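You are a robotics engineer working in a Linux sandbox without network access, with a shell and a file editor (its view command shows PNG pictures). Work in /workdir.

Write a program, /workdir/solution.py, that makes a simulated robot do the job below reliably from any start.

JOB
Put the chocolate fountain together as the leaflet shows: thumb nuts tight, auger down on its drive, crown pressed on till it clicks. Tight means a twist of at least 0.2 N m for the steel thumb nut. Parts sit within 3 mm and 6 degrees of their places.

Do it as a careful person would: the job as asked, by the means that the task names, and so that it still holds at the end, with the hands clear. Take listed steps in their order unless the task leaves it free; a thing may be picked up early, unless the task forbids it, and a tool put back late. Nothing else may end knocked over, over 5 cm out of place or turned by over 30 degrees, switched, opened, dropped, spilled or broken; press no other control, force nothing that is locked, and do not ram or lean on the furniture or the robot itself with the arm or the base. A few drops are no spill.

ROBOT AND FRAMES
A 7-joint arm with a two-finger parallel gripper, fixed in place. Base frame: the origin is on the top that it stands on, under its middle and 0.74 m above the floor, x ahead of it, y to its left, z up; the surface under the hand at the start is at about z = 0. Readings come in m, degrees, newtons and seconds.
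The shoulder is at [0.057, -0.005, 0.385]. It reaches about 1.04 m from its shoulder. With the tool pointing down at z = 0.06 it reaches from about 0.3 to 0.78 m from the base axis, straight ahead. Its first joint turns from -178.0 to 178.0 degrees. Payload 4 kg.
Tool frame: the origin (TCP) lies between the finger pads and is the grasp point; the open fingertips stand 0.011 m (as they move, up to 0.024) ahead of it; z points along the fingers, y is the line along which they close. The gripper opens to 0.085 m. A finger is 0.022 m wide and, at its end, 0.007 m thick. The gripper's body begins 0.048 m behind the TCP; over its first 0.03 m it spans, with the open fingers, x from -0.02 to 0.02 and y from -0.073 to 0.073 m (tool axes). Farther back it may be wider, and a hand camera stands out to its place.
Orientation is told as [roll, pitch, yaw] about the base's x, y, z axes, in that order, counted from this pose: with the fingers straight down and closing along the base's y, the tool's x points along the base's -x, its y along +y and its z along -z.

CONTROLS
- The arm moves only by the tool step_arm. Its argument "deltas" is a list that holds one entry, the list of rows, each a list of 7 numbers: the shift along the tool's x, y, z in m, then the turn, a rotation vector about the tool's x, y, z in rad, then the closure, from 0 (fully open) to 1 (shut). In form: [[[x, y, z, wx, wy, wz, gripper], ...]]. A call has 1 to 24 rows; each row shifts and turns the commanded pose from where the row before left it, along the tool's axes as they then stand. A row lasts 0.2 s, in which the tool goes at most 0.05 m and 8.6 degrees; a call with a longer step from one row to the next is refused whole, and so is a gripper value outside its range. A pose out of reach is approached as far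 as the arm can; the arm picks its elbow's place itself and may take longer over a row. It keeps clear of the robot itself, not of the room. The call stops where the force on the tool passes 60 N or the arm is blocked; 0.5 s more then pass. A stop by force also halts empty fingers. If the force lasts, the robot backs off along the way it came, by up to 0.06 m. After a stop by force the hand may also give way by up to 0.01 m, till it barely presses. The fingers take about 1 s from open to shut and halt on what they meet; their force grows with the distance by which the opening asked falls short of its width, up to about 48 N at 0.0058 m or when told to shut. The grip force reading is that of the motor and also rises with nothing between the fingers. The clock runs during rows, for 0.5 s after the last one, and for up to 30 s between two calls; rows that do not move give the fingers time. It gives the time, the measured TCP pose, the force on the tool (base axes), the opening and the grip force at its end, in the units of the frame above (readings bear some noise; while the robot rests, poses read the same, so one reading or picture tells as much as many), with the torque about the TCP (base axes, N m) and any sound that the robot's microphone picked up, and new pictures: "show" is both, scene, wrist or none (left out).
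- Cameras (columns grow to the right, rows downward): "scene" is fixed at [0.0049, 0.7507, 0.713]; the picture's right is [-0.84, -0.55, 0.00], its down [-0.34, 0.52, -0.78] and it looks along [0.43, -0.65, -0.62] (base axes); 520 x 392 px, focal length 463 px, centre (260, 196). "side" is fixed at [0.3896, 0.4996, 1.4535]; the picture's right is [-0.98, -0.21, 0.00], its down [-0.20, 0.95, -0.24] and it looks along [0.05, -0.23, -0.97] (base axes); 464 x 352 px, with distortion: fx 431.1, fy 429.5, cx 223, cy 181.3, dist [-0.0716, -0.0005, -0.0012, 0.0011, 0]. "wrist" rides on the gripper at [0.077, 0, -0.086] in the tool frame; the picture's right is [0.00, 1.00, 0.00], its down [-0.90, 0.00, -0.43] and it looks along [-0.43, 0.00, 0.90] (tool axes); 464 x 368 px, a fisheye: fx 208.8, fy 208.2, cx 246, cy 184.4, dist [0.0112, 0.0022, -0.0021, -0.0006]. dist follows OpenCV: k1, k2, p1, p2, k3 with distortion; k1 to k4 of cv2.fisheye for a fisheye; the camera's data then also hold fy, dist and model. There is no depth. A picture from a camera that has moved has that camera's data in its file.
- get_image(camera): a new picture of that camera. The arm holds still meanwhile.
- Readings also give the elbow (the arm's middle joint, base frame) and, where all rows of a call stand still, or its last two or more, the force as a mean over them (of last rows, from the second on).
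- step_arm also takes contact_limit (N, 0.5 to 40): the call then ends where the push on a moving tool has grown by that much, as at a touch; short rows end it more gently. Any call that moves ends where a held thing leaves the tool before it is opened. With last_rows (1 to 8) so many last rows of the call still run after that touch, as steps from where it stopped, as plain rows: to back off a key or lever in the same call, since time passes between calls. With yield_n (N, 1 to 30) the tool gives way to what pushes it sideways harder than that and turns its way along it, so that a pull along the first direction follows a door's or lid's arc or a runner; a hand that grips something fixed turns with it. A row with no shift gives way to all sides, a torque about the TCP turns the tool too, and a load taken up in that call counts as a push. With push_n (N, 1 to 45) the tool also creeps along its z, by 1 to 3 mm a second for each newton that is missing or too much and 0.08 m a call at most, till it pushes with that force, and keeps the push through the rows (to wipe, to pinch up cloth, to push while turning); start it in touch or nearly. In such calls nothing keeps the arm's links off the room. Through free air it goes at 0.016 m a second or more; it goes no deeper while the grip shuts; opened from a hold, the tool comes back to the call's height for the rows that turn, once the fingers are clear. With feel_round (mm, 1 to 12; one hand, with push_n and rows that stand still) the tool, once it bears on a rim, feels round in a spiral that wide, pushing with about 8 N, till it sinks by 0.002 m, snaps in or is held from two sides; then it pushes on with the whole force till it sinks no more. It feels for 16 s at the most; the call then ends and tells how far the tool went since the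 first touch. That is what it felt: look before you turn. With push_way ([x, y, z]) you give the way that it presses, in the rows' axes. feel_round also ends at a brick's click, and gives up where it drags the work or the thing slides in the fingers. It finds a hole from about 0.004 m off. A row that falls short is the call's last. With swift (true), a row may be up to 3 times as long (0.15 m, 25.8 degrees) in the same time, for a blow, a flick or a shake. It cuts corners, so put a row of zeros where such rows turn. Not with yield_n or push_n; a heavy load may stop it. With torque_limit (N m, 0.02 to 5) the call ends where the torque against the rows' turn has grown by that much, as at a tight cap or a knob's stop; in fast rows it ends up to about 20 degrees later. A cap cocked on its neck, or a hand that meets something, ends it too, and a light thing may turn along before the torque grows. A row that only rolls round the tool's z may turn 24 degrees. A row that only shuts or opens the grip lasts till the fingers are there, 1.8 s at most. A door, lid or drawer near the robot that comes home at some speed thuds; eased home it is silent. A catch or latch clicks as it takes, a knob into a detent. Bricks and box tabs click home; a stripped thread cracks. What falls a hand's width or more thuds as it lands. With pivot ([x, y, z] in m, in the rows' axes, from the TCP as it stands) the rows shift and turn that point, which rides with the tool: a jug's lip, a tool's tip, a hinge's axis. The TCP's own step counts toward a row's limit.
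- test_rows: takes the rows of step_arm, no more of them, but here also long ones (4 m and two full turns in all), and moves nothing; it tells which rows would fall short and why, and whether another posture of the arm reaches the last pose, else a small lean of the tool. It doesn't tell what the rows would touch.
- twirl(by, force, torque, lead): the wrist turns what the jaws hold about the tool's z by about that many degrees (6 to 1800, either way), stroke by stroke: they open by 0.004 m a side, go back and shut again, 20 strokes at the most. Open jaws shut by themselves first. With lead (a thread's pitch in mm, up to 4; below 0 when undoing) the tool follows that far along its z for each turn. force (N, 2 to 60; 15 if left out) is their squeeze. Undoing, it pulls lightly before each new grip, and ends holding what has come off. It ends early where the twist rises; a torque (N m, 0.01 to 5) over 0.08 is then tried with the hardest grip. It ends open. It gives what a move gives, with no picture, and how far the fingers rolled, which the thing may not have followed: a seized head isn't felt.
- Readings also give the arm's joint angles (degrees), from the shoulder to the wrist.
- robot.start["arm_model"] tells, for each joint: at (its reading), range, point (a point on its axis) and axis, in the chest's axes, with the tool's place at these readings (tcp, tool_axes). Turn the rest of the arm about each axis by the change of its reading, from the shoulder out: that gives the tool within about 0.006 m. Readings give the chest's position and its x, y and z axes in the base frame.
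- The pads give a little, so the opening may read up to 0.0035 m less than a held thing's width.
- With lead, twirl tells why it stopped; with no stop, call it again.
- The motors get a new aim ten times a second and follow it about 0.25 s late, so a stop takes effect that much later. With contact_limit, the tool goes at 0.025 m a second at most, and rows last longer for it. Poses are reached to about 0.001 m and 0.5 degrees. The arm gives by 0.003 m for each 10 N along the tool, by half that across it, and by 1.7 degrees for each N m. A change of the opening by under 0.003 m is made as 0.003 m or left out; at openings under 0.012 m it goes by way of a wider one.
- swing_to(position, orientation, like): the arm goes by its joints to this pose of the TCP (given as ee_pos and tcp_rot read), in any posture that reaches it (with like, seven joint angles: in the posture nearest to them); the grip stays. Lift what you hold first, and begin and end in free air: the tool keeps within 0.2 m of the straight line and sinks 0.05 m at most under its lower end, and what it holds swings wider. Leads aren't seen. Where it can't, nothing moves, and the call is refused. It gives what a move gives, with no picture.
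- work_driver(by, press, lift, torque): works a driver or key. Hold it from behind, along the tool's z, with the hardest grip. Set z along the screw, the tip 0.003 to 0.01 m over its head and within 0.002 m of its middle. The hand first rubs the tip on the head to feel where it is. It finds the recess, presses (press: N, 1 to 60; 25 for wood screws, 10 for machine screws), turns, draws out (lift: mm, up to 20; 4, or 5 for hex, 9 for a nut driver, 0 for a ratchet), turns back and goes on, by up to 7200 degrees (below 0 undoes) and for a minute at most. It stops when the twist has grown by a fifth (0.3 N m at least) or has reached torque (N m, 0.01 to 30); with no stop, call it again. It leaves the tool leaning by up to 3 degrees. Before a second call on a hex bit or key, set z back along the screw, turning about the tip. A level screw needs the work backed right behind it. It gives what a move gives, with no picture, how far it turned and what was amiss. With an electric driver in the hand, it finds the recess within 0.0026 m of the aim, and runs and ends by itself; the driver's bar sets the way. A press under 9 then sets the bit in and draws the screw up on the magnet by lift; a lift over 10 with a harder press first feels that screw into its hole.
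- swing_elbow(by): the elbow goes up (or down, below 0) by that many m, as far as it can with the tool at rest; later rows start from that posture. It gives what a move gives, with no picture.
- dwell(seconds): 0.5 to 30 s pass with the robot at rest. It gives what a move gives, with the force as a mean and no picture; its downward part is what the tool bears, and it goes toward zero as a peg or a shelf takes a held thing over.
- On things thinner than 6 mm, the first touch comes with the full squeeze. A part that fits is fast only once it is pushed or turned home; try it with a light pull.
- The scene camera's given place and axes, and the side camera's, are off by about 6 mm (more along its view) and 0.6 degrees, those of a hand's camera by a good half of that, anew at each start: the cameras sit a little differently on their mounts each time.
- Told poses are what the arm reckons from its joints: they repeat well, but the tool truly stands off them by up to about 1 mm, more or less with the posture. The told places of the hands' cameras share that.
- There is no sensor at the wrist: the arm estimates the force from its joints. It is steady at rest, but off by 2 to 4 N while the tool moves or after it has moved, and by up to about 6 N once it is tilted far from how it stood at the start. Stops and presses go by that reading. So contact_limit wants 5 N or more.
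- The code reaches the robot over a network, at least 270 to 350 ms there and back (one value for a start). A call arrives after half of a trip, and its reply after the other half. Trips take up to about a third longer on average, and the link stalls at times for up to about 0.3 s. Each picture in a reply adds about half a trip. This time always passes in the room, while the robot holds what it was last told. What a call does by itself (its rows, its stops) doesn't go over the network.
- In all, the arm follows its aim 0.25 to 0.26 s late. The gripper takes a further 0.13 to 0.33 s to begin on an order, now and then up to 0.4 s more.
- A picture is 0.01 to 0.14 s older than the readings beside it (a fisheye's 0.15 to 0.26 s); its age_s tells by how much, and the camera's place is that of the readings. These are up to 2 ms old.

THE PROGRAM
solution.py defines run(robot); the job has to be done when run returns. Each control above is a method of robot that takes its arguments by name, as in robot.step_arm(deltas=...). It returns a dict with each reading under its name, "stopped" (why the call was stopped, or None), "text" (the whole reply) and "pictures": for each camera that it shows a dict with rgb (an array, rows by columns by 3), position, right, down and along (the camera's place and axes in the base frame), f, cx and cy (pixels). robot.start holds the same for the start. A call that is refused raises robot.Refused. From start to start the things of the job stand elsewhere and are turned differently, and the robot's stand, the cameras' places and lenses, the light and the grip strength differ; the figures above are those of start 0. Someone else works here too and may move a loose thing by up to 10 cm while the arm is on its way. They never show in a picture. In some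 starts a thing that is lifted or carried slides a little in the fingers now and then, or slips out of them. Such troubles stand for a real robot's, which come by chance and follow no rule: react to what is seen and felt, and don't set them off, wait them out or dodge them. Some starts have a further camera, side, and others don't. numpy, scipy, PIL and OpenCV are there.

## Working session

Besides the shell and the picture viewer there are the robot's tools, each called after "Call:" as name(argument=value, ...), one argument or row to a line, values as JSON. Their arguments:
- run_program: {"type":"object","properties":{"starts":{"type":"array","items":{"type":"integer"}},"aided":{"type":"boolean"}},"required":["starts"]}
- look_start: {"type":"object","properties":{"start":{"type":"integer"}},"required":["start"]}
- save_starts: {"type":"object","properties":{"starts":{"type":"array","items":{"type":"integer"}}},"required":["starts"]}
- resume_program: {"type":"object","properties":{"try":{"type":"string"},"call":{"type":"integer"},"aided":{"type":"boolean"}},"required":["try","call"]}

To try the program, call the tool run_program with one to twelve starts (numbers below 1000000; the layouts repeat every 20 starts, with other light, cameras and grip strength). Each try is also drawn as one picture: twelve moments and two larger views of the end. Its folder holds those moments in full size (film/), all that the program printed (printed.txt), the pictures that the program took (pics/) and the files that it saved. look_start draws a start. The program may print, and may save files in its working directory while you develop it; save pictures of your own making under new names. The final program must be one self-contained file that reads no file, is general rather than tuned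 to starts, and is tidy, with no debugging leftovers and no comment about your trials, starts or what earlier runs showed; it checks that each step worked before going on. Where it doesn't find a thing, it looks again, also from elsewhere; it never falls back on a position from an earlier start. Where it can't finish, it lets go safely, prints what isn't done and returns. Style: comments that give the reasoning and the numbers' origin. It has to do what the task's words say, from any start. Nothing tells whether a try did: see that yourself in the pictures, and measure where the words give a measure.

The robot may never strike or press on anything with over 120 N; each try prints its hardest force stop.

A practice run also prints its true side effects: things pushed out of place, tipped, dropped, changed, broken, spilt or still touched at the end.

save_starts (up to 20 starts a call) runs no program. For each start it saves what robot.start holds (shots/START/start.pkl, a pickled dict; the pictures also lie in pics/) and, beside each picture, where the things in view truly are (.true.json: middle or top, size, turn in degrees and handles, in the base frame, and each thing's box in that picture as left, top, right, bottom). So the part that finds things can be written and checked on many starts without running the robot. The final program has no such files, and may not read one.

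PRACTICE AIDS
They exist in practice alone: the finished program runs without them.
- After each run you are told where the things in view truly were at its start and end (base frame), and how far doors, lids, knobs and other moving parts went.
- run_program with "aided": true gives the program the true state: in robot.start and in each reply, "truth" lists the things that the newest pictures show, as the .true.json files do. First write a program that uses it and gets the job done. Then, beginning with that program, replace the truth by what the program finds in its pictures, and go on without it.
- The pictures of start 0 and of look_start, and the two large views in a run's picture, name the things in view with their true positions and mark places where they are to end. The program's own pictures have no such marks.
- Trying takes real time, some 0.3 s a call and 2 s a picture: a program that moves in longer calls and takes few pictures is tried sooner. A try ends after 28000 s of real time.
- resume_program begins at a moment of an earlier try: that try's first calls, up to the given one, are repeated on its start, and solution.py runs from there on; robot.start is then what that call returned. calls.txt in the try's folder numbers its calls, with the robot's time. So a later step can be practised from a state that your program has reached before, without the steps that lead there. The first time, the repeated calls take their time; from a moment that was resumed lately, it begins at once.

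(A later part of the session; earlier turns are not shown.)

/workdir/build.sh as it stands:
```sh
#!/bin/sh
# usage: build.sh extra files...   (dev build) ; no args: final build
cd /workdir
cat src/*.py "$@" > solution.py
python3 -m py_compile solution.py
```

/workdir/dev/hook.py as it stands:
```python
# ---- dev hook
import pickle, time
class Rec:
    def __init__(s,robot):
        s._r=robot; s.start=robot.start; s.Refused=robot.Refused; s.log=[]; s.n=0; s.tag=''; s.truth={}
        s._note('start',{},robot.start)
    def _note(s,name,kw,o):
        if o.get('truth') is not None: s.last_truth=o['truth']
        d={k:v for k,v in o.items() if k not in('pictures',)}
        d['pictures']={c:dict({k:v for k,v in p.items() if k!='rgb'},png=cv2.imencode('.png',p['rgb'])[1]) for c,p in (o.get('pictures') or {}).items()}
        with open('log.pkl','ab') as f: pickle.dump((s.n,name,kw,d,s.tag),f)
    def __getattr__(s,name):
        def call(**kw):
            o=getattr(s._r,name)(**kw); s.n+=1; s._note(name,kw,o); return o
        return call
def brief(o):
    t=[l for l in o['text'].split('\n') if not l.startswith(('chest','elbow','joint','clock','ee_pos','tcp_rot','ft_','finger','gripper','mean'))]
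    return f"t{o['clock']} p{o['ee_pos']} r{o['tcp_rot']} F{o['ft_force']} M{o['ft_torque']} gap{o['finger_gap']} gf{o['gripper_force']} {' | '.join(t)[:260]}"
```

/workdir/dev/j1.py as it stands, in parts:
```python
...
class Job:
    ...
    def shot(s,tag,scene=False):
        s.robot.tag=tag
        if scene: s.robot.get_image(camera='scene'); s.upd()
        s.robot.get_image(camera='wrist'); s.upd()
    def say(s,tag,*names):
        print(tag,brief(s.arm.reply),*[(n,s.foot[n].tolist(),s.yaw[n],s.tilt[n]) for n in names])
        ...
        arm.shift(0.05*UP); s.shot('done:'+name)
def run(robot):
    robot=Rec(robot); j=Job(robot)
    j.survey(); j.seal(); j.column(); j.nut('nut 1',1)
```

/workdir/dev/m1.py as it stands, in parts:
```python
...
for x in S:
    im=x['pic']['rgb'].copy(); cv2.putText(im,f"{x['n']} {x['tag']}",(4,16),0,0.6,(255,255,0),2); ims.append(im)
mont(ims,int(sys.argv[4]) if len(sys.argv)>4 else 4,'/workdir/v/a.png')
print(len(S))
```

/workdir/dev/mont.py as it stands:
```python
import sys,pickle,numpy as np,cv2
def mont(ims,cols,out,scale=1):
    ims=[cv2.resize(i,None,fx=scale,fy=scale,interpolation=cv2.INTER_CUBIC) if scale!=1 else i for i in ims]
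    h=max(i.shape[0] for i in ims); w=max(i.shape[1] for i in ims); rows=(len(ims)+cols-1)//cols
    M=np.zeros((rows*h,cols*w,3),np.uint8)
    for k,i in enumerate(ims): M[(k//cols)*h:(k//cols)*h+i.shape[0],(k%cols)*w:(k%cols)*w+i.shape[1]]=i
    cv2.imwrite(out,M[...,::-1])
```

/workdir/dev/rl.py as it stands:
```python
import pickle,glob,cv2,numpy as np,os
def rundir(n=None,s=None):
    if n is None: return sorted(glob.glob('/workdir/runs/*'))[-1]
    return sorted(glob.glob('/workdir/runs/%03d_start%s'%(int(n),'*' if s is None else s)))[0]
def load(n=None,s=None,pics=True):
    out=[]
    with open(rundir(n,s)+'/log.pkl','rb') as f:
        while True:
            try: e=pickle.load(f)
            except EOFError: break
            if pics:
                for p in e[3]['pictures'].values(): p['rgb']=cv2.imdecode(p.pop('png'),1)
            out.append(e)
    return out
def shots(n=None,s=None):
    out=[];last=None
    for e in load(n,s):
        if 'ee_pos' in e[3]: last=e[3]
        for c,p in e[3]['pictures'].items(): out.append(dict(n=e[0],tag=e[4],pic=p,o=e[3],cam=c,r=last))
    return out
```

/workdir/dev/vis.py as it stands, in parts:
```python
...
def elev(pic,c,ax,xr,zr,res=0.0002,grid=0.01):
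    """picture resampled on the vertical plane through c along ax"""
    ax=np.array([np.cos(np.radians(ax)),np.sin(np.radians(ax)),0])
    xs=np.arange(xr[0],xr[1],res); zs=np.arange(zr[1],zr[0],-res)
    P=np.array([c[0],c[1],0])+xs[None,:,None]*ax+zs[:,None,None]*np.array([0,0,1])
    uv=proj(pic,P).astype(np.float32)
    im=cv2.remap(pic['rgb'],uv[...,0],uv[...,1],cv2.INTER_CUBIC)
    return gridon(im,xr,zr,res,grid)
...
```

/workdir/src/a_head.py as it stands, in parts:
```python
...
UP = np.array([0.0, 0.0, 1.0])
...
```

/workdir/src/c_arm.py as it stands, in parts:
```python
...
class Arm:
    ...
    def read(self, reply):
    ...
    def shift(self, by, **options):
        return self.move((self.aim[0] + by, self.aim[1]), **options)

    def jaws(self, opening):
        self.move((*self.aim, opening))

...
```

Call:
run_program(
  starts=[20],
  aided=true,
)

```text
start 20: the program crashed; ended at 335 s after 158 calls; force stops 0; side effects: cf nut0 is still touched; picture: runs/011_start20/film.png
truly, at the start (base frame, m): chocolate fountain base middle [0.485, -0.026, 0.047], turned 127.0 degrees; shaft seal middle [0.368, 0.204, 0.024], turned 108.0 degrees; fountain column middle [0.168, 0.185, 0.105], turned 108.0 degrees; fountain auger middle [0.129, 0.304, 0.104], turned 108.0 degrees; large fountain tier middle [0.731, -0.268, 0.025], turned 133.0 degrees; spacer sleeve middle [0.282, 0.178, 0.032], turned 108.0 degrees; middle fountain tier middle [0.727, -0.112, 0.025], turned 133.0 degrees; spacer sleeve middle [0.254, 0.261, 0.032], turned 108.0 degrees; small fountain tier middle [0.856, -0.172, 0.025], turned 133.0 degrees; fountain crown middle [0.226, 0.345, 0.034], turned 108.0 degrees; steel thumb nut middle [0.342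, 0.28, 0.028], turned 108.0 degrees; steel thumb nut middle [0.317, 0.356, 0.028], turned 108.0 degrees; fountain parts board middle [0.244, 0.258, 0.01], turned 108.0 degrees
truly, at the end (base frame, m): chocolate fountain base middle [0.485, -0.026, 0.047], turned 127.0 degrees; shaft seal middle [0.485, -0.026, 0.079], turned 79.0 degrees; fountain column middle [0.485, -0.026, 0.157], turned 128.0 degrees; fountain auger middle [0.129, 0.304, 0.104], turned 108.0 degrees; large fountain tier middle [0.731, -0.268, 0.025], turned 133.0 degrees; spacer sleeve middle [0.282, 0.178, 0.032], turned 108.0 degrees; middle fountain tier middle [0.727, -0.112, 0.025], turned 133.0 degrees; spacer sleeve middle [0.254, 0.261, 0.032], turned 108.0 degrees; small fountain tier middle [0.856, -0.172, 0.025], turned 133.0 degrees; fountain crown middle [0.226, 0.345, 0.034], turned 108.0 degrees; steel thumb nut middle [0.453, 0.016, 0.083], turned -128.0 degrees; steel thumb nut middle [0.317, 0.356, 0.028], turned 108.0 degrees; fountain parts board middle [0.244, 0.258, 0.01], turned 108.0 degrees; fountain leaflet middle [0.361, -0.331, 0.133], turned 152.0 degrees; fountain tray middle [0.746, -0.185, 0.006], turned 133.0 degrees
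6 p[0.4543, 0.0217, 0.1055] r[-0.1, -19.9, -98.1] F[-0.2, -1.0, -0.5] M[0.17, -0.31, 0.23] gap0.0251 gf38.6 
    [0.454, 0.016, 0.078] 149.0 [0.485, -0.026, 0.0] 127.0
stroke17 False t266.5 p[0.4542, 0.0217, 0.1051] r[-0.2, -19.9, -98.1] F[-1.3, -1.7, 0.0] M[0.27, -0.07, 0.02] gap0.0248 gf38.5 
    [0.453, 0.016, 0.078] 59.0 [0.485, -0.026, 0.0] 127.0
stroke18 False t276.5 p[0.4544, 0.0219, 0.1051] r[0.0, -19.9, -98.1] F[-0.9, -0.3, 1.3] M[0.18, 0.0, 0.04] gap0.0248 gf39.1 
    [0.453, 0.016, 0.078] -31.0 [0.485, -0.026, 0.0] 127.0
stroke19 False t286.4 p[0.4543, 0.0215, 0.1048] r[-0.3, -20.1, -98.0] F[-0.4, -0.8, 3.0] M[0.12, -0.16, 0.22] gap0.0248 gf38.6 
    [0.453, 0.016, 0.077] -121.0 [0.485, -0.026, 0.0] 127.0
stroke20 False t297.1 p[0.4543, 0.0223, 0.1043] r[-0.1, -20.0, -97.8] F[-2.2, -0.1, 0.5] M[0.13, -0.23, 0.05] gap0.0248 gf39.4 
    [0.453, 0.016, 0.077] 149.0 [0.485, -0.026, 0.0] 127.0
stroke21 False t307.1 p[0.4542, 0.0215, 0.1037] r[-0.1, -19.9, -98.1] F[-3.7, 0.7, -0.7] M[-0.16, -0.11, 0.14] gap0.0248 gf38.9 
    [0.453, 0.016, 0.077] 59.0 [0.485, -0.026, 0.0] 127.0
stroke22 False t317.1 p[0.4542, 0.0212, 0.1036] r[-0.3, -20.0, -98.2] F[-3.0, -2.4, 0.4] M[0.07, -0.3, 0.12] gap0.0248 gf38.5 
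    [0.453, 0.016, 0.076] -31.0 [0.485, -0.026, 0.0] 127.0
stroke23 False t326.9 p[0.454, 0.0215, 0.1031] r[-0.3, -19.9, -97.5] F[-3.6, -0.1, 0.1] M[-0.03, 0.13, 0.4] gap0.0248 gf38.8 
    [0.453, 0.016, 0.076] -120.0 [0.485, -0.026, 0.0] 127.0
Traceback (most recent call last):
  File "solution.py", line 579, in run
    j.survey(); j.seal(); j.column(); j.nut('nut 1',1)
                                      ~~~~~^^^^^^^^^^^
  File "solution.py", line 565, in nut
    s.screw(name,sign,mid,span,0.0825)
    ~~~~~~~^^^^^^^^^^^^^^^^^^^^^^^^^^^
  File "solution.py", line 571, in screw
    r=arm.move(*arc[1:],turn=8.5,torque_limit=0.35); s.say(f'stroke{k} {r}')
  File "solution.py", line 318, in move
    self.judge(stopped, expected='as was asked' in stopped or 'push_n' in options)
    ~~~~~~~~~~^^^^^^^^^^^^^^^^^^^^^^^^^^^^^^^^^^^^^^^^^^^^^^^^^^^^^^^^^^^^^^^^^^^^
  File "solution.py", line 279, in judge
    raise Trouble(stopped)
<run_path>.Trouble: stopped in row 3: the torque grew by the amount asked; the commanded pose is now the measured one
```

```bash
cd /workdir && head -c 6500 runs/011_start20/printed.txt; tail -4 runs/011_start20/calls.txt; python3 - <<'E'
import sys; sys.path.insert(0,'/workdir/dev')
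from rl import *
L=load(11,20,pics=False)
print(L[-1][3]['text'])
E
```

```text
plan seal 69 150 -8 0.0392 place (120, -8, 0.06337111587167926)
grip t20.2 p[0.3703, 0.2028, 0.0468] r[0.0, 8.2, -29.9] F[0.8, 0.6, 0.3] M[-0.03, 0.03, 0.28] gap0.0259 gf17.6  ('seal', [0.368, 0.204, 0.02], 108.0, 0)
held t21.6 p[0.3704, 0.2021, 0.097] r[0.0, 8.2, -29.9] F[-0.1, 1.1, -0.7] M[-0.1, 0.02, 0.02] gap0.0259 gf17.4  ('seal', [0.368, 0.204, 0.07], 109.0, 0)
over t26.8 p[0.4861, -0.028, 0.1441] r[-0.1, 7.8, -60.0] F[0.3, 1.4, -0.9] M[-0.08, -0.01, 0.1] gap0.0259 gf18.0  ('seal', [0.485, -0.026, 0.118], 78.0, 0)
near t28.5 p[0.4862, -0.0283, 0.1156] r[-0.1, 7.9, -60.0] F[0.4, 1.8, 0.1] M[-0.21, -0.04, 0.26] gap0.0259 gf17.2  ('seal', [0.485, -0.026, 0.089], 78.0, 0) ('bowl', [0.485, -0.026, 0.0], 127.0, 0)
in True t31.8 p[0.4867, -0.0283, 0.1013] r[0.0, 7.8, -60.0] F[0.8, 1.6, -5.1] M[-0.27, -0.09, 0.16] gap0.0259 gf17.2 stopped in row 10: the force on the tool changed by as much as was asked; the commanded pose now lies on the row's line, as far along as the tool got ('seal', [0.486, -0.026, 0.075], 78.0, 0)
open t34.4 p[0.4867, -0.0283, 0.1015] r[0.0, 7.8, -60.0] F[-0.5, 1.9, -0.4] M[-0.27, -0.05, 0.17] gap0.0459 gf0.1  ('seal', [0.485, -0.026, 0.075], 78.0, 0)
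done t36.1 p[0.4866, -0.0283, 0.1633] r[0.0, 7.7, -60.0] F[-0.2, 0.7, -0.8] M[-0.04, -0.06, 0.01] gap0.0459 gf0.0  ('seal', [0.485, -0.026, 0.075], 78.0, 0) ('bowl', [0.485, -0.026, 0.0], 127.0, 0)
plan column 103 18.0 15 0.054 place (37.0, 15, 0.12742553919151084)
grip t51.9 p[0.1702, 0.1856, 0.1796] r[-0.2, -15.1, -161.7] F[1.4, 0.9, 0.0] M[-0.09, 0.32, -0.14] gap0.0381 gf39.3  ('column', [0.168, 0.185, 0.02], 108.0, 0)
held t53.3 p[0.1699, 0.1856, 0.2302] r[-0.2, -15.1, -161.8] F[1.0, 1.1, -2.9] M[-0.17, 0.3, 0.08] gap0.0381 gf39.1  ('column', [0.168, 0.185, 0.071], 108.0, 0)
over t59.4 p[0.4869, -0.0251, 0.2876] r[0.0, -14.8, -143.2] F[-0.1, 2.6, -3.3] M[-0.3, 0.04, 0.06] gap0.0381 gf38.8  ('column', [0.486, -0.026, 0.128], 127.0, 0)
near t61.1 p[0.4863, -0.0249, 0.2584] r[0.0, -14.8, -143.2] F[0.1, 1.3, -3.0] M[-0.2, 0.13, 0.31] gap0.0381 gf39.1  ('column', [0.485, -0.026, 0.099], 127.0, 0) ('bowl', [0.485, -0.026, 0.0], 127.0, 0)
in True t65.9 p[0.4872, -0.0253, 0.2316] r[-0.2, -15.0, -143.2] F[-1.2, 0.3, -2.7] M[0.0, -0.11, 0.16] gap0.0381 gf38.8 stopped in row 16: the force on the tool changed by as much as was asked; the commanded pose now lies on the row's line, as far along as the tool got ('column', [0.486, -0.026, 0.072], 127.0, 0)
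open t68.0 p[0.4865, -0.0243, 0.2316] r[-0.2, -15.0, -143.2] F[-0.5, 0.9, -1.4] M[-0.04, 0.02, 0.05] gap0.0583 gf0.1  ('column', [0.486, -0.026, 0.072], 127.0, 0)
done t69.7 p[0.4868, -0.0248, 0.2923] r[-0.1, -14.8, -143.2] F[0.1, 1.2, -1.0] M[-0.12, 0.09, 0.01] gap0.0583 gf0.0  ('column', [0.486, -0.026, 0.072], 127.0, 0) ('bowl', [0.485, -0.026, 0.0], 127.0, 0)
plan nut 1 114 30 20 0.028 place (127.0, 90)
grip t80.6 p[0.3478, 0.2835, 0.048] r[-0.1, -19.8, -150.0] F[-0.7, 1.0, 0.8] M[-0.1, 0.13, 0.18] gap0.0265 gf39.2  ('nut 1', [0.342, 0.28, 0.02], 108.0, 0)
held t82.1 p[0.3472, 0.2828, 0.0979] r[0.0, -20.0, -150.0] F[-1.3, 0.9, -2.6] M[-0.16, -0.05, 0.04] gap0.0265 gf39.0  ('nut 1', [0.342, 0.28, 0.07], 108.0, 0)
over t92.8 p[0.4477, 0.0164, 0.1525] r[-0.1, -20.1, -7.8] F[-1.4, -0.5, -1.6] M[0.43, -0.31, 0.04] gap0.0265 gf39.3  ('nut 1', [0.454, 0.016, 0.125], -110.0, 0)
near t94.7 p[0.4477, 0.0164, 0.1266] r[-0.1, -20.1, -7.8] F[-1.3, 0.0, -2.2] M[0.36, -0.35, 0.16] gap0.0265 gf38.7  ('nut 1', [0.454, 0.016, 0.099], -110.0, 0) ('bowl', [0.485, -0.026, 0.0], 127.0, 0)
in False t97.9 p[0.4476, 0.017, 0.1111] r[-0.1, -20.0, -7.8] F[-2.9, 0.6, 0.7] M[0.33, -0.57, 0.03] gap0.0265 gf38.7  ('nut 1', [0.454, 0.016, 0.083], -111.0, 0)
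stroke0 False t101.4 p[0.4549, 0.0224, 0.111] r[-0.2, -19.9, -97.8] F[-0.3, 2.4, 1.4] M[0.04, -0.06, 0.1] gap0.0259 gf38.3 
    [0.454, 0.016, 0.083] 158.0 [0.485, -0.026, 0.0] 127.0
stroke1 False t111.3 p[0.4548, 0.0221, 0.1099] r[-0.1, -19.7, -98.4] F[1.0, 2.3, -1.0] M[-0.06, -0.06, 0.0] gap0.0259 gf37.7 
    [0.454, 0.016, 0.083] 65.0 [0.485, -0.026, 0.0] 127.0
stroke2 False t121.0 p[0.4546, 0.0224, 0.1099] r[-0.1, -20.0, -98.2] F[0.0, 1.8, -1.3] M[0.0, -0.21, 0.05] gap0.0251 gf37.2 
    [0.454, 0.016, 0.083] -29.0 [0.485, -0.026, 0.0] 127.0
stroke3 False t130.6 p[0.4547, 0.0223, 0.1092] r[0.1, -19.9, -98.0] F[-0.5, 2.4, -0.9] M[0.02, -0.34, 0.19] gap0.0251 gf38.5 
    [0.454, 0.016, 0.082] -120.0 [0.485, -0.026, 0.0] 127.0
stroke4 False t140.1 p[0.4545, 0.0223, 0.1097] r[-0.2, -19.9, -97.9] F[0.2, 2.4, 1.9] M[-0.24, 0.05, 0.11] gap0.0248 gf38.3 
    [0.454, 0.016, 0.082] 150.0 [0.485, -0.026, 0.0] 127.0
stroke5 False t149.9 p[0.4547, 0.0223, 0.109] r[-0.1, -19.8, -98.2] F[-0.2, 2.1, -0.4] M[0.07, -0.31, 0.21] gap0.0248 gf38.4 
    [0.454, 0.016, 0.082] 60.0 [0.485, -0.026, 0.0] 127.0
stroke6 False t159.6 p[0.4546, 0.0224, 0.1087] r[-0.1, -19.8, -98.1] F[-1.6, 2.4, -0.5] M[0.17, -0.24, 0.05] gap0.0248 gf38.8 
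    [0.454, 0.016, 0.081] -30.0 [0.485, -0.026, 0.0] 127.0
stroke7 False t169.0 p[0.4544, 0.0223, 0.1083] r[-0.2, -19.8, -98.2] F[1.5, 3.3, 0.2] M[-0.06, -0.11, 0.11] gap0.0248 gf38.6 
    [0.454, 0.016, 0.081] -121.0 [0.485, -0.026, 0.0] 127.0
stroke8 False t178.4 p[0.4546, 0.0226, 0.1082] r[-0.2, -20.0, -98.1] F[-1.3, 2.0, 0.4] M[0.32, -0.24, 0.22] gap0.0248 gf39.2 
    [0.454, 0.016, 0.081] 149.0 [0.485, -0.026, 0.0] 127.0
stroke9 False t188.4 p[0.4545, 0.0219, 0.1074] r[0.0, -20.1, -98.1] F[1.4, 0.1, 0.5] M[0.0, -0.19, -0.06] gap0.0248 gf38.7 
    [0.454, 0.016, 0.08] 59.0 [0.485, -0.026, 0.0] 127.0
stroke10 False t198.0 p[0.4545, 0.0219, 0.1073] r[0.0, -19.8, -98.3] F[-0.8, 0.0, 0.3] M[0.25, -0.24, 0.16] gap0.0248 gf39.2 
    [0.454, 0.016, 0.08] -31.0 [0.485, -0.026, 0.0] 127.0
stroke11 False t207.7 p[0.4544, 0.0214, 0.1072] r[-0.2, -19.9, -97.9] F[-0.9, -1.1, 1.3] M[0.1, -0.24, 0.06] gap0.0248 gf38.8 
    [0.454, 0.016, 0.08] -122.0 [0.485, -0.026, 0.0] 127.0
stroke12 False t217.5 p[0.4545, 0.0216, 0.1067] r[-0.2, -20.1, -98.3] F[1.2, 0.1, -1.0] M[-0.07, -0.13, 0.11] gap0.0251 gf38.8 
    [0.454, 0.016, 0.079] 148.0 [0.485, -0.026, 0.0] 127.0
stroke13 False t227.6 p[0.4545, 0.0214, 0.1067] r[-0.1, -19.9, -98.2] F[0.3, -0.2, -0.2] M[0.1, -0.31, 0.09] gap0.0251 gf38.4 
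    [0.454, 0.016, 0.079] 58.0 [0.485, -0.026, 0.0] 127.0
stroke14 False t237.2 p[0.4543, 0.0216, 0.106] r[-0.1, -19.9, -98.0] F[-1.3, 0.1, 0.6] M[0.1, -0.34, 0.19] gap0.0251 gf39.0 
    [0.454, 0.016, 0.079] -32.0 [0.485, -0.026, 0.0] 127.0
stroke15 False t246.8 p[0.155 328.3 s step_arm
156 328.6 s get_image
157 333.3 s step_arm
158 334.6 s step_arm
clock: 334.6
ee_pos: [0.4485, 0.0171, 0.1026]
tcp_rot: [-0.3, -19.9, -15.4]
ft_force: [-0.8, -1.7, -0.8]
ft_torque: [0.51, -0.23, -0.37]
finger_gap: 0.0248
gripper_force: 38.8
joint angles: [-8.3, 43.0, -23.5, 135.5, 121.9, 27.9, 36.8]
elbow: [0.341, -0.0469, 0.6939]
joints allow a turn about the tool's z of: [240.0, -190.0]
chest position: [0.0, 0.0001, 0.3846]
chest axes: [[1.0, 0.0, 0.0], [0.0, 1.0, 0.0], [0.0, 0.0, 1.0]]
stopped in row 3: the torque grew by the amount asked; the commanded pose is now the measured one
```

```bash
cd /workdir && cat > dev/m2.py <<'E'
import sys; sys.path.insert(0,'/workdir/dev')
from rl import *; from mont import mont
# m2.py run start 'substr,substr' [cols] [crop x0,y0,x1,y1] [scale] [max]
n,s=sys.argv[1],sys.argv[2]
tags=sys.argv[3].split(',')
S=[x for x in shots(n,s) if x['cam']=='wrist' and any(t in x['tag'] for t in tags)]
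c=[int(v) for v in sys.argv[5].split(',')] if len(sys.argv)>5 else [126,90,366,310]
sc=float(sys.argv[6]) if len(sys.argv)>6 else 1.6
S=S[:int(sys.argv[7])] if len(sys.argv)>7 else S
ims=[]
for x in S:
    im=cv2.resize(x['pic']['rgb'][c[1]:c[3],c[0]:c[2]],None,fx=sc,fy=sc,interpolation=cv2.INTER_CUBIC); cv2.putText(im,f"{x['n']} {x['tag']}",(4,16),0,0.6,(255,255,0),2); ims.append(im)
mont(ims,int(sys.argv[4]) if len(sys.argv)>4 else 4,'/workdir/v/a.png')
print(len(S))
E
python3 dev/m2.py 11 20 seal,column 4
```

```text
16
```

View /workdir/v/a.png

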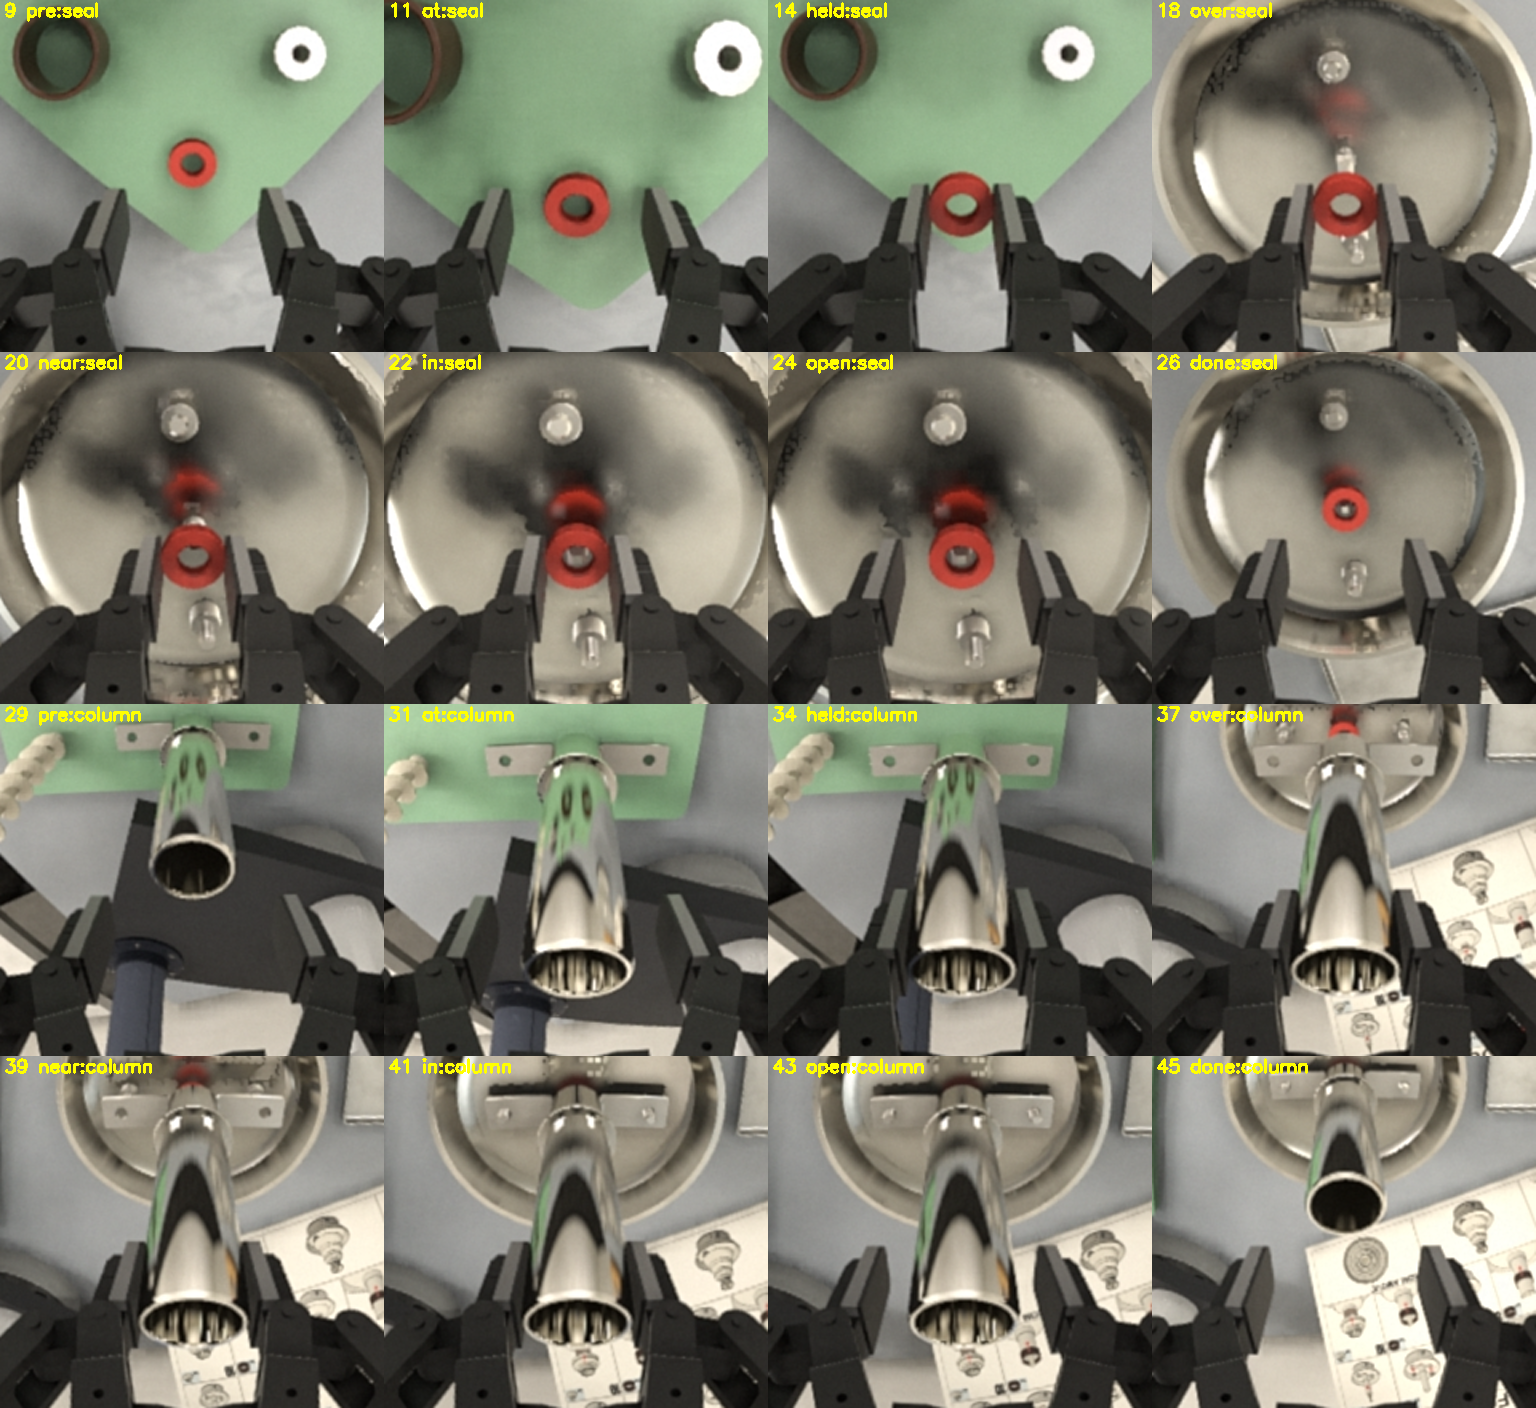

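View /workdir/runs/011_start20/film.png

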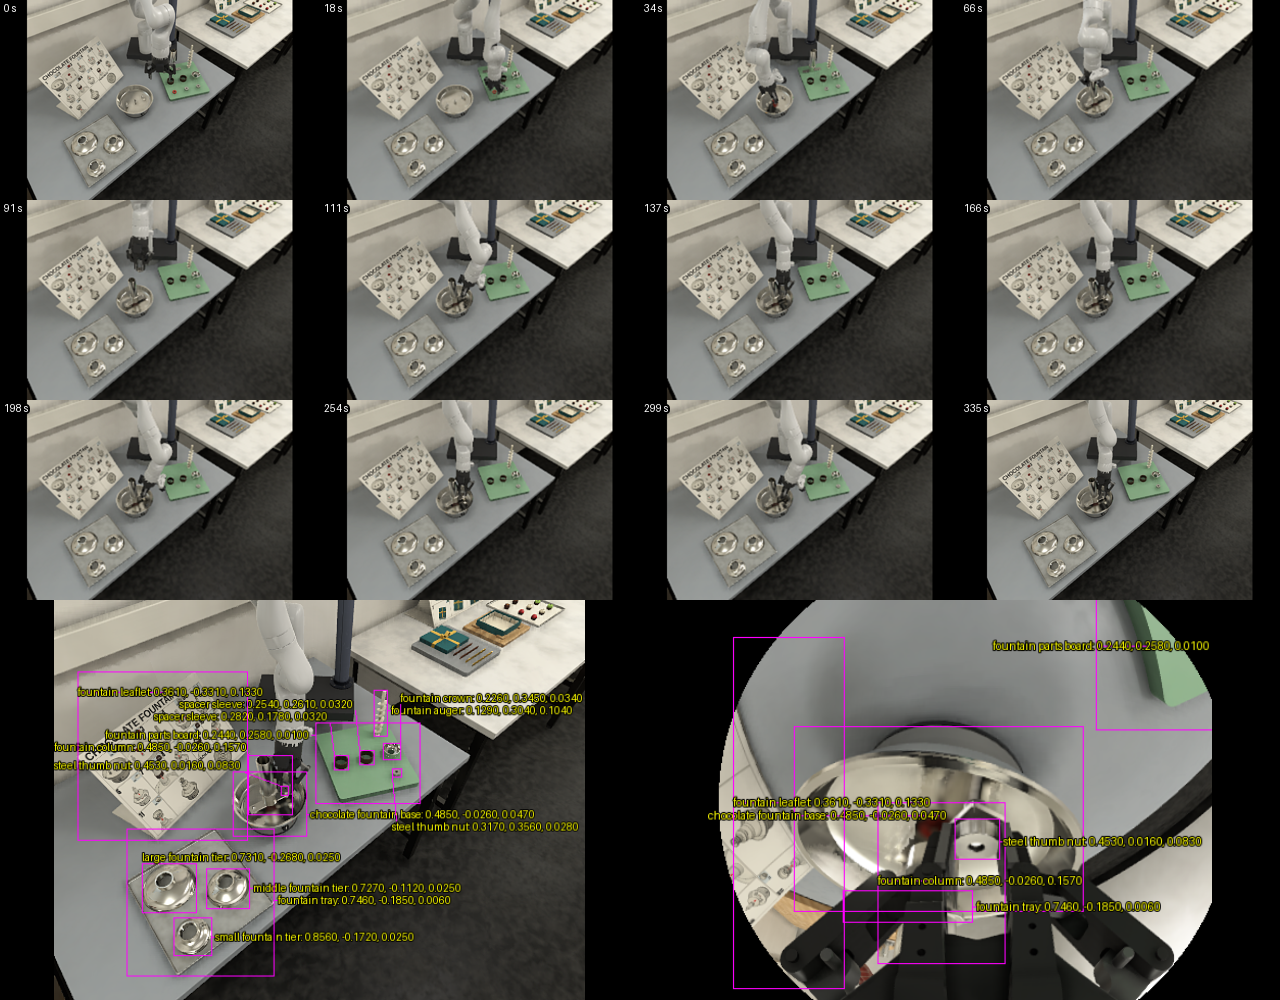

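```bash
cd /workdir && ls runs/011_start20/film start0/pics; cat shots/0/pics/000_scene.true.json | head -c 1500; python3 - <<'E'
import pickle
S=pickle.load(open('runs/003_start0/shots.pkl','rb'))
print([s['name'] for s in S])
E
```

```text
runs/011_start20/film:
00_0s.png
01_18s.png
02_34s.png
03_66s.png
04_91s.png
05_111s.png
06_137s.png
07_166s.png
08_198s.png
09_254s.png
10_299s.png
11_335s.png

start0/pics:
000_scene.json
000_scene.png
000_side.json
000_side.png
000_wrist.json
000_wrist.png
{"time_s": 0.0, "things": [{"name": "chocolate fountain base", "centre": [0.485, -0.026, 0.047], "size": [0.208, 0.203, 0.093], "yaw": 127.0, "tilt": 0, "foot_top_z": [0.0, 0.093], "box": [218, 140, 307, 212]}, {"name": "shaft seal", "centre": [0.368, 0.204, 0.024], "size": [0.026, 0.026, 0.008], "yaw": 108.0, "tilt": 0, "foot_top_z": [0.02, 0.028], "box": [244, 258, 257, 270]}, {"name": "fountain column", "centre": [0.168, 0.185, 0.105], "size": [0.132, 0.046, 0.17], "yaw": 108.0, "tilt": 0, "foot_top_z": [0.02, 0.19], "box": [336, 227, 371, 330]}, {"name": "fountain auger", "centre": [0.129, 0.304, 0.104], "size": [0.029, 0.029, 0.2], "yaw": 108.0, "tilt": 0, "foot_top_z": [0.004, 0.204], "box": [331, 283, 359, 367]}, {"name": "large fountain tier", "centre": [0.731, -0.268, 0.025], "size": [0.14, 0.133, 0.042], "yaw": 133.0, "tilt": 0, "foot_top_z": [0.004, 0.046], "box": [213, 109, 259, 137]}, {"name": "spacer sleeve", "centre": [0.282, 0.178, 0.032], "size": [0.046, 0.044, 0.023], "yaw": 108.0, "tilt": 0, "foot_top_z": [0.02, 0.043], "box": [283, 258, 307, 283]}, {"name": "middle fountain tier", "centre": [0.727, -0.112, 0.025], "size": [0.112, 0.107, 0.042], "yaw": 133.0, "tilt": 0, "foot_top_z": [0.004, 0.046], "box": [186, 131, 226, 159]}, {"name": "spacer sleeve", "centre":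 [0.254, 0.261, 0.032], "size": [0.046, 0.044, 0.023], "yaw": 108.0, "tilt": 0, "foot_top_z": [0.02, 0.043], "box": [273, 291, 299, 320]}, {"name": "small fountain tier", "centre": [0.856, -0.172, ['leaf', 'leaf', 'leaf', 'leaf', 'leaf', 'leaf', 'bowl', 'bowl', 'bowl', 'bowl', 'bowl', 'sc', 'parts', 'parts', 'parts', 'parts', 'parts', 'parts', 'sc']
```

```bash
cd /workdir && python3 - <<'E'
import sys; sys.path.insert(0,'/workdir/dev')
from vis import *
S=pickle.load(open('runs/003_start0/shots.pkl','rb'))
mont([s['pic']['rgb'] for s in S[:6]],3,'v/a.png',1.3)
ims=[]
for s in S[6:11]:
    p=np.array(s['pic']['position']); d=np.array([0.485,-0.026,0.07])-p
    print(np.round(d,3))
    ims.append(elev(s['pic'],(0.485,-0.026),np.degrees(np.arctan2(d[1],d[0]))-90,(-0.02,0.02),(0.045,0.095),0.000125,0.005))
mont(ims,5,'v/b.png')
E
```

```text
[ 0.043 -0.074 -0.17 ]
[ 0.002  0.002 -0.191]
[ 0.055  0.042 -0.135]
[ 0.105  0.079 -0.098]
[ 0.136  0.101 -0.08 ]
```

View /workdir/v/a.png

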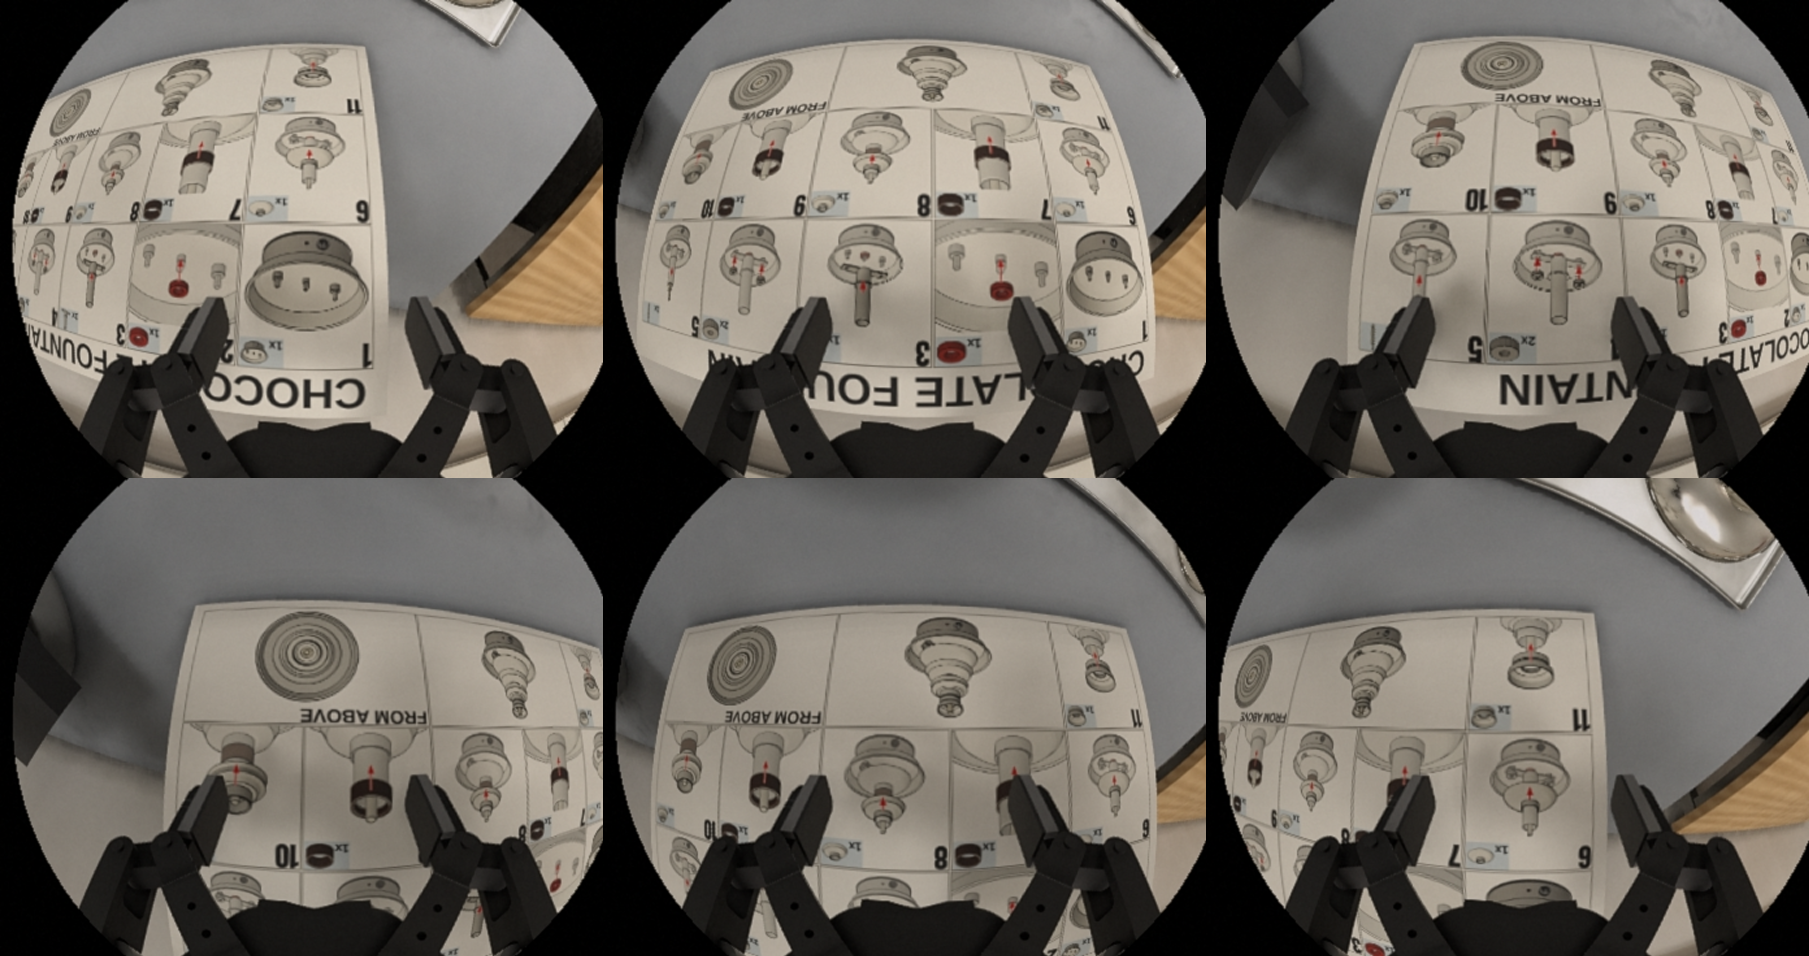

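View /workdir/v/b.png

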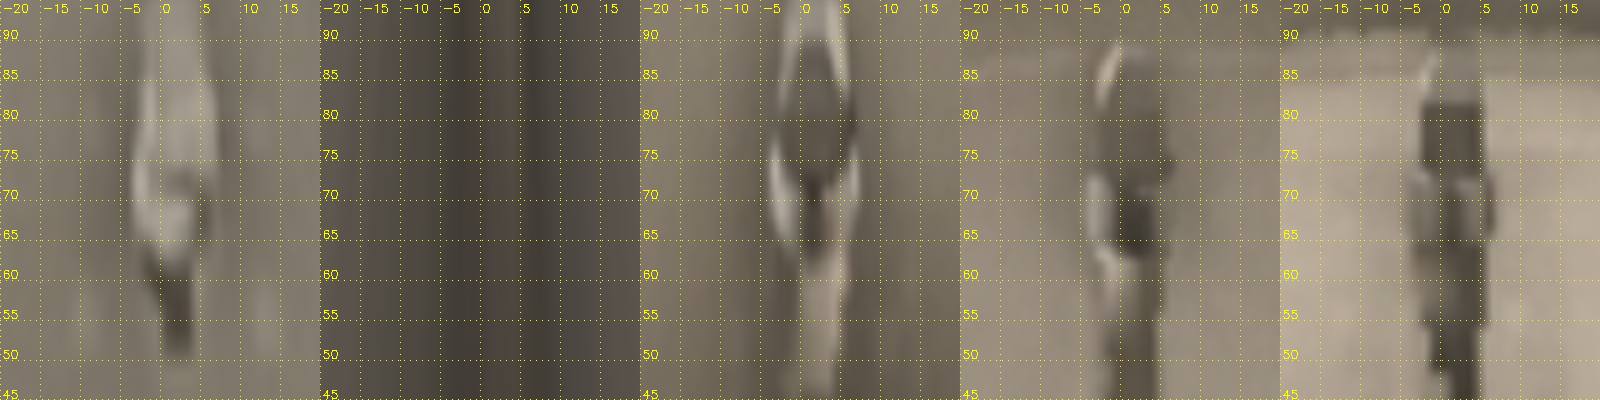

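```bash
cd /workdir && python3 - <<'E'
s=open('dev/j1.py').read()
s=s[:s.index('def run(robot):')]
open('dev/j1.py','w').write(s)
s=open('src/c_arm.py').read()
s=s.replace("expected='as was asked' in stopped or 'push_n' in options","expected='asked' in stopped or 'push_n' in options")
open('src/c_arm.py','w').write(s)
E
cat > dev/r.py <<'E'
def run(robot):
    robot=Rec(robot); j=Job(robot); arm=j.arm; arm.opening=0.023; j.shot('x',True)
    for i in range(18):
        arm.shift(-0.001*UP); j.shot('push'); j.say(i,'seal')
        if arm.force[2]>25: break
    arm.jaws(0.04); j.shot('push'); j.say('open','seal')
E
./build.sh dev/hook.py dev/j1.py dev/r.py; sed -n 19,24p runs/011_start20/calls.txt
```

```text
19 28.5 s step_arm
20 28.8 s get_image
21 31.8 s step_arm
22 32.2 s get_image
23 34.4 s step_arm
24 34.7 s get_image
```

Call:
resume_program(
  try="011_start20",
  call=21,
  aided=true,
)

```text
start 20: the program ran to its end; ended at 63 s after 40 calls; force stops 0; side effects: none; picture: runs/012_start20/film.png
truly, at the start (base frame, m): chocolate fountain base middle [0.485, -0.026, 0.047], turned 127.0 degrees; shaft seal middle [0.368, 0.204, 0.024], turned 108.0 degrees; fountain column middle [0.168, 0.185, 0.105], turned 108.0 degrees; fountain auger middle [0.129, 0.304, 0.104], turned 108.0 degrees; large fountain tier middle [0.731, -0.268, 0.025], turned 133.0 degrees; spacer sleeve middle [0.282, 0.178, 0.032], turned 108.0 degrees; middle fountain tier middle [0.727, -0.112, 0.025], turned 133.0 degrees; spacer sleeve middle [0.254, 0.261, 0.032], turned 108.0 degrees; small fountain tier middle [0.856, -0.172, 0.025], turned 133.0 degrees; fountain crown middle [0.226, 0.345, 0.034], turned 108.0 degrees; steel thumb nut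 middle [0.342, 0.28, 0.028], turned 108.0 degrees; steel thumb nut middle [0.317, 0.356, 0.028], turned 108.0 degrees; fountain parts board middle [0.244, 0.258, 0.01], turned 108.0 degrees
truly, at the end (base frame, m): chocolate fountain base middle [0.485, -0.026, 0.047], turned 127.0 degrees; shaft seal middle [0.485, -0.026, 0.069], turned 80.0 degrees; fountain column middle [0.168, 0.185, 0.105], turned 108.0 degrees; fountain auger middle [0.129, 0.304, 0.104], turned 108.0 degrees; large fountain tier middle [0.731, -0.268, 0.025], turned 133.0 degrees; spacer sleeve middle [0.282, 0.178, 0.032], turned 108.0 degrees; middle fountain tier middle [0.727, -0.112, 0.025], turned 133.0 degrees; spacer sleeve middle [0.254, 0.261, 0.032], turned 108.0 degrees; small fountain tier middle [0.856, -0.172, 0.025], turned 133.0 degrees; fountain crown middle [0.226, 0.345, 0.034], turned 108.0 degrees; steel thumb nut middle [0.342, 0.28, 0.028], turned 108.0 degrees; steel thumb nut middle [0.317, 0.356, 0.028], turned 108.0 degrees; fountain tray middle [0.746, -0.185, 0.006], turned 133.0 degrees; fountain leaflet middle [0.361, -0.331, 0.133], turned 152.0 degrees; fountain parts board middle [0.244, 0.258, 0.01], turned 108.0 degrees
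gf17.1  ('seal', [0.485, -0.026, 0.075], 78.0, 0)
3 t38.4 p[0.4868, -0.0281, 0.1016] r[-0.1, 7.9, -60.0] F[-1.9, 1.8, 4.3] M[-0.25, -0.03, 0.16] gap0.0259 gf17.9  ('seal', [0.485, -0.026, 0.075], 78.0, 0)
4 t39.9 p[0.487, -0.0281, 0.1012] r[0.0, 7.9, -60.0] F[-1.1, 1.8, 4.7] M[-0.24, 0.09, 0.21] gap0.0259 gf17.8  ('seal', [0.486, -0.026, 0.074], 78.0, 0)
5 t41.5 p[0.487, -0.0282, 0.1012] r[0.1, 7.8, -60.0] F[-0.8, 1.9, 7.2] M[-0.22, 0.07, 0.23] gap0.0259 gf17.8  ('seal', [0.486, -0.026, 0.074], 78.0, 0)
6 t43.0 p[0.487, -0.0282, 0.1011] r[0.1, 7.8, -59.9] F[-1.3, 1.9, 9.4] M[-0.2, 0.09, 0.22] gap0.0259 gf17.6  ('seal', [0.486, -0.026, 0.074], 78.0, 0)
7 t44.6 p[0.487, -0.0284, 0.1007] r[0.1, 7.8, -59.9] F[-2.3, 1.6, 10.7] M[-0.15, -0.08, 0.28] gap0.0259 gf17.7  ('seal', [0.486, -0.026, 0.074], 79.0, 0)
8 t46.2 p[0.4866, -0.0286, 0.0971] r[0.0, 7.8, -60.0] F[-0.8, 1.1, 8.1] M[-0.09, 0.14, 0.32] gap0.0259 gf17.6  ('seal', [0.486, -0.026, 0.07], 79.0, 0)
9 t47.7 p[0.4866, -0.0286, 0.0971] r[0.0, 7.8, -60.0] F[-0.7, 1.2, 7.7] M[-0.08, 0.13, 0.32] gap0.0259 gf17.3  ('seal', [0.486, -0.026, 0.07], 79.0, 0)
10 t49.3 p[0.4866, -0.0286, 0.0971] r[0.1, 7.8, -59.9] F[-1.0, 1.3, 10.6] M[-0.07, 0.15, 0.31] gap0.0259 gf17.9  ('seal', [0.486, -0.026, 0.07], 79.0, 0)
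11 t50.8 p[0.4866, -0.0286, 0.097] r[0.1, 7.8, -59.9] F[-1.6, 1.3, 12.8] M[-0.07, 0.16, 0.31] gap0.0259 gf17.6  ('seal', [0.486, -0.026, 0.07], 79.0, 1)
12 t52.5 p[0.4867, -0.0288, 0.0961] r[0.1, 7.8, -60.0] F[-1.7, 0.7, 13.3] M[-0.01, 0.26, 0.22] gap0.0259 gf17.4  ('seal', [0.486, -0.026, 0.07], 79.0, 1)
13 t53.9 p[0.4871, -0.0286, 0.0955] r[0.1, 7.7, -60.0] F[-2.7, -1.5, 13.9] M[0.02, 0.02, 0.14] gap0.0259 gf18.7  ('seal', [0.486, -0.026, 0.07], 79.0, 1)
14 t55.4 p[0.4866, -0.0281, 0.0903] r[-0.1, 7.8, -60.0] F[-0.1, 0.0, 6.0] M[0.08, 0.04, 0.16] gap0.0259 gf18.3  ('seal', [0.485, -0.026, 0.065], 80.0, 1)
15 t57.0 p[0.4867, -0.0281, 0.0903] r[0.0, 7.8, -60.0] F[-1.8, 0.7, 8.5] M[0.07, 0.01, 0.14] gap0.0259 gf18.5  ('seal', [0.485, -0.026, 0.065], 80.0, 2)
16 t58.5 p[0.4867, -0.0281, 0.0903] r[0.0, 7.9, -60.0] F[-2.3, 0.7, 10.9] M[0.09, 0.05, 0.13] gap0.0259 gf18.1  ('seal', [0.485, -0.026, 0.065], 80.0, 2)
17 t60.0 p[0.4867, -0.0281, 0.0903] r[0.0, 7.9, -60.0] F[-2.8, 0.6, 13.1] M[0.1, 0.07, 0.14] gap0.0259 gf17.4  ('seal', [0.485, -0.026, 0.065], 80.0, 2)
open t62.4 p[0.4866, -0.0281, 0.0902] r[-0.1, 7.9, -60.0] F[0.3, 0.8, 0.5] M[0.08, -0.01, 0.16] gap0.04 gf0.1  ('seal', [0.485, -0.026, 0.065], 80.0, 2)
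```

```bash
cd /workdir && cat > dev/r.py <<'E'
def run(robot):
    robot=Rec(robot); j=Job(robot); arm=j.arm; arm.opening=0.021; j.shot('x',True)
    for i in range(18):
        arm.shift(-0.0015*UP); j.shot('push'); print(i,arm.p.tolist(),arm.force.tolist(),arm.gap,j.foot['seal'].tolist(),j.tilt['seal'],[l for l in arm.reply['text'].split('\n') if 'sound' in l or 'click' in l])
        if arm.force[2]>35: break
    arm.jaws(0.04); arm.shift(0.03*UP); j.shot('push'); j.say('open','seal')
E
./build.sh dev/hook.py dev/j1.py dev/r.py; tail -4 runs/012_start20/calls.txt
```

```text
58 60.0 s step_arm
59 60.4 s get_image
60 62.4 s step_arm
61 62.7 s get_image
```

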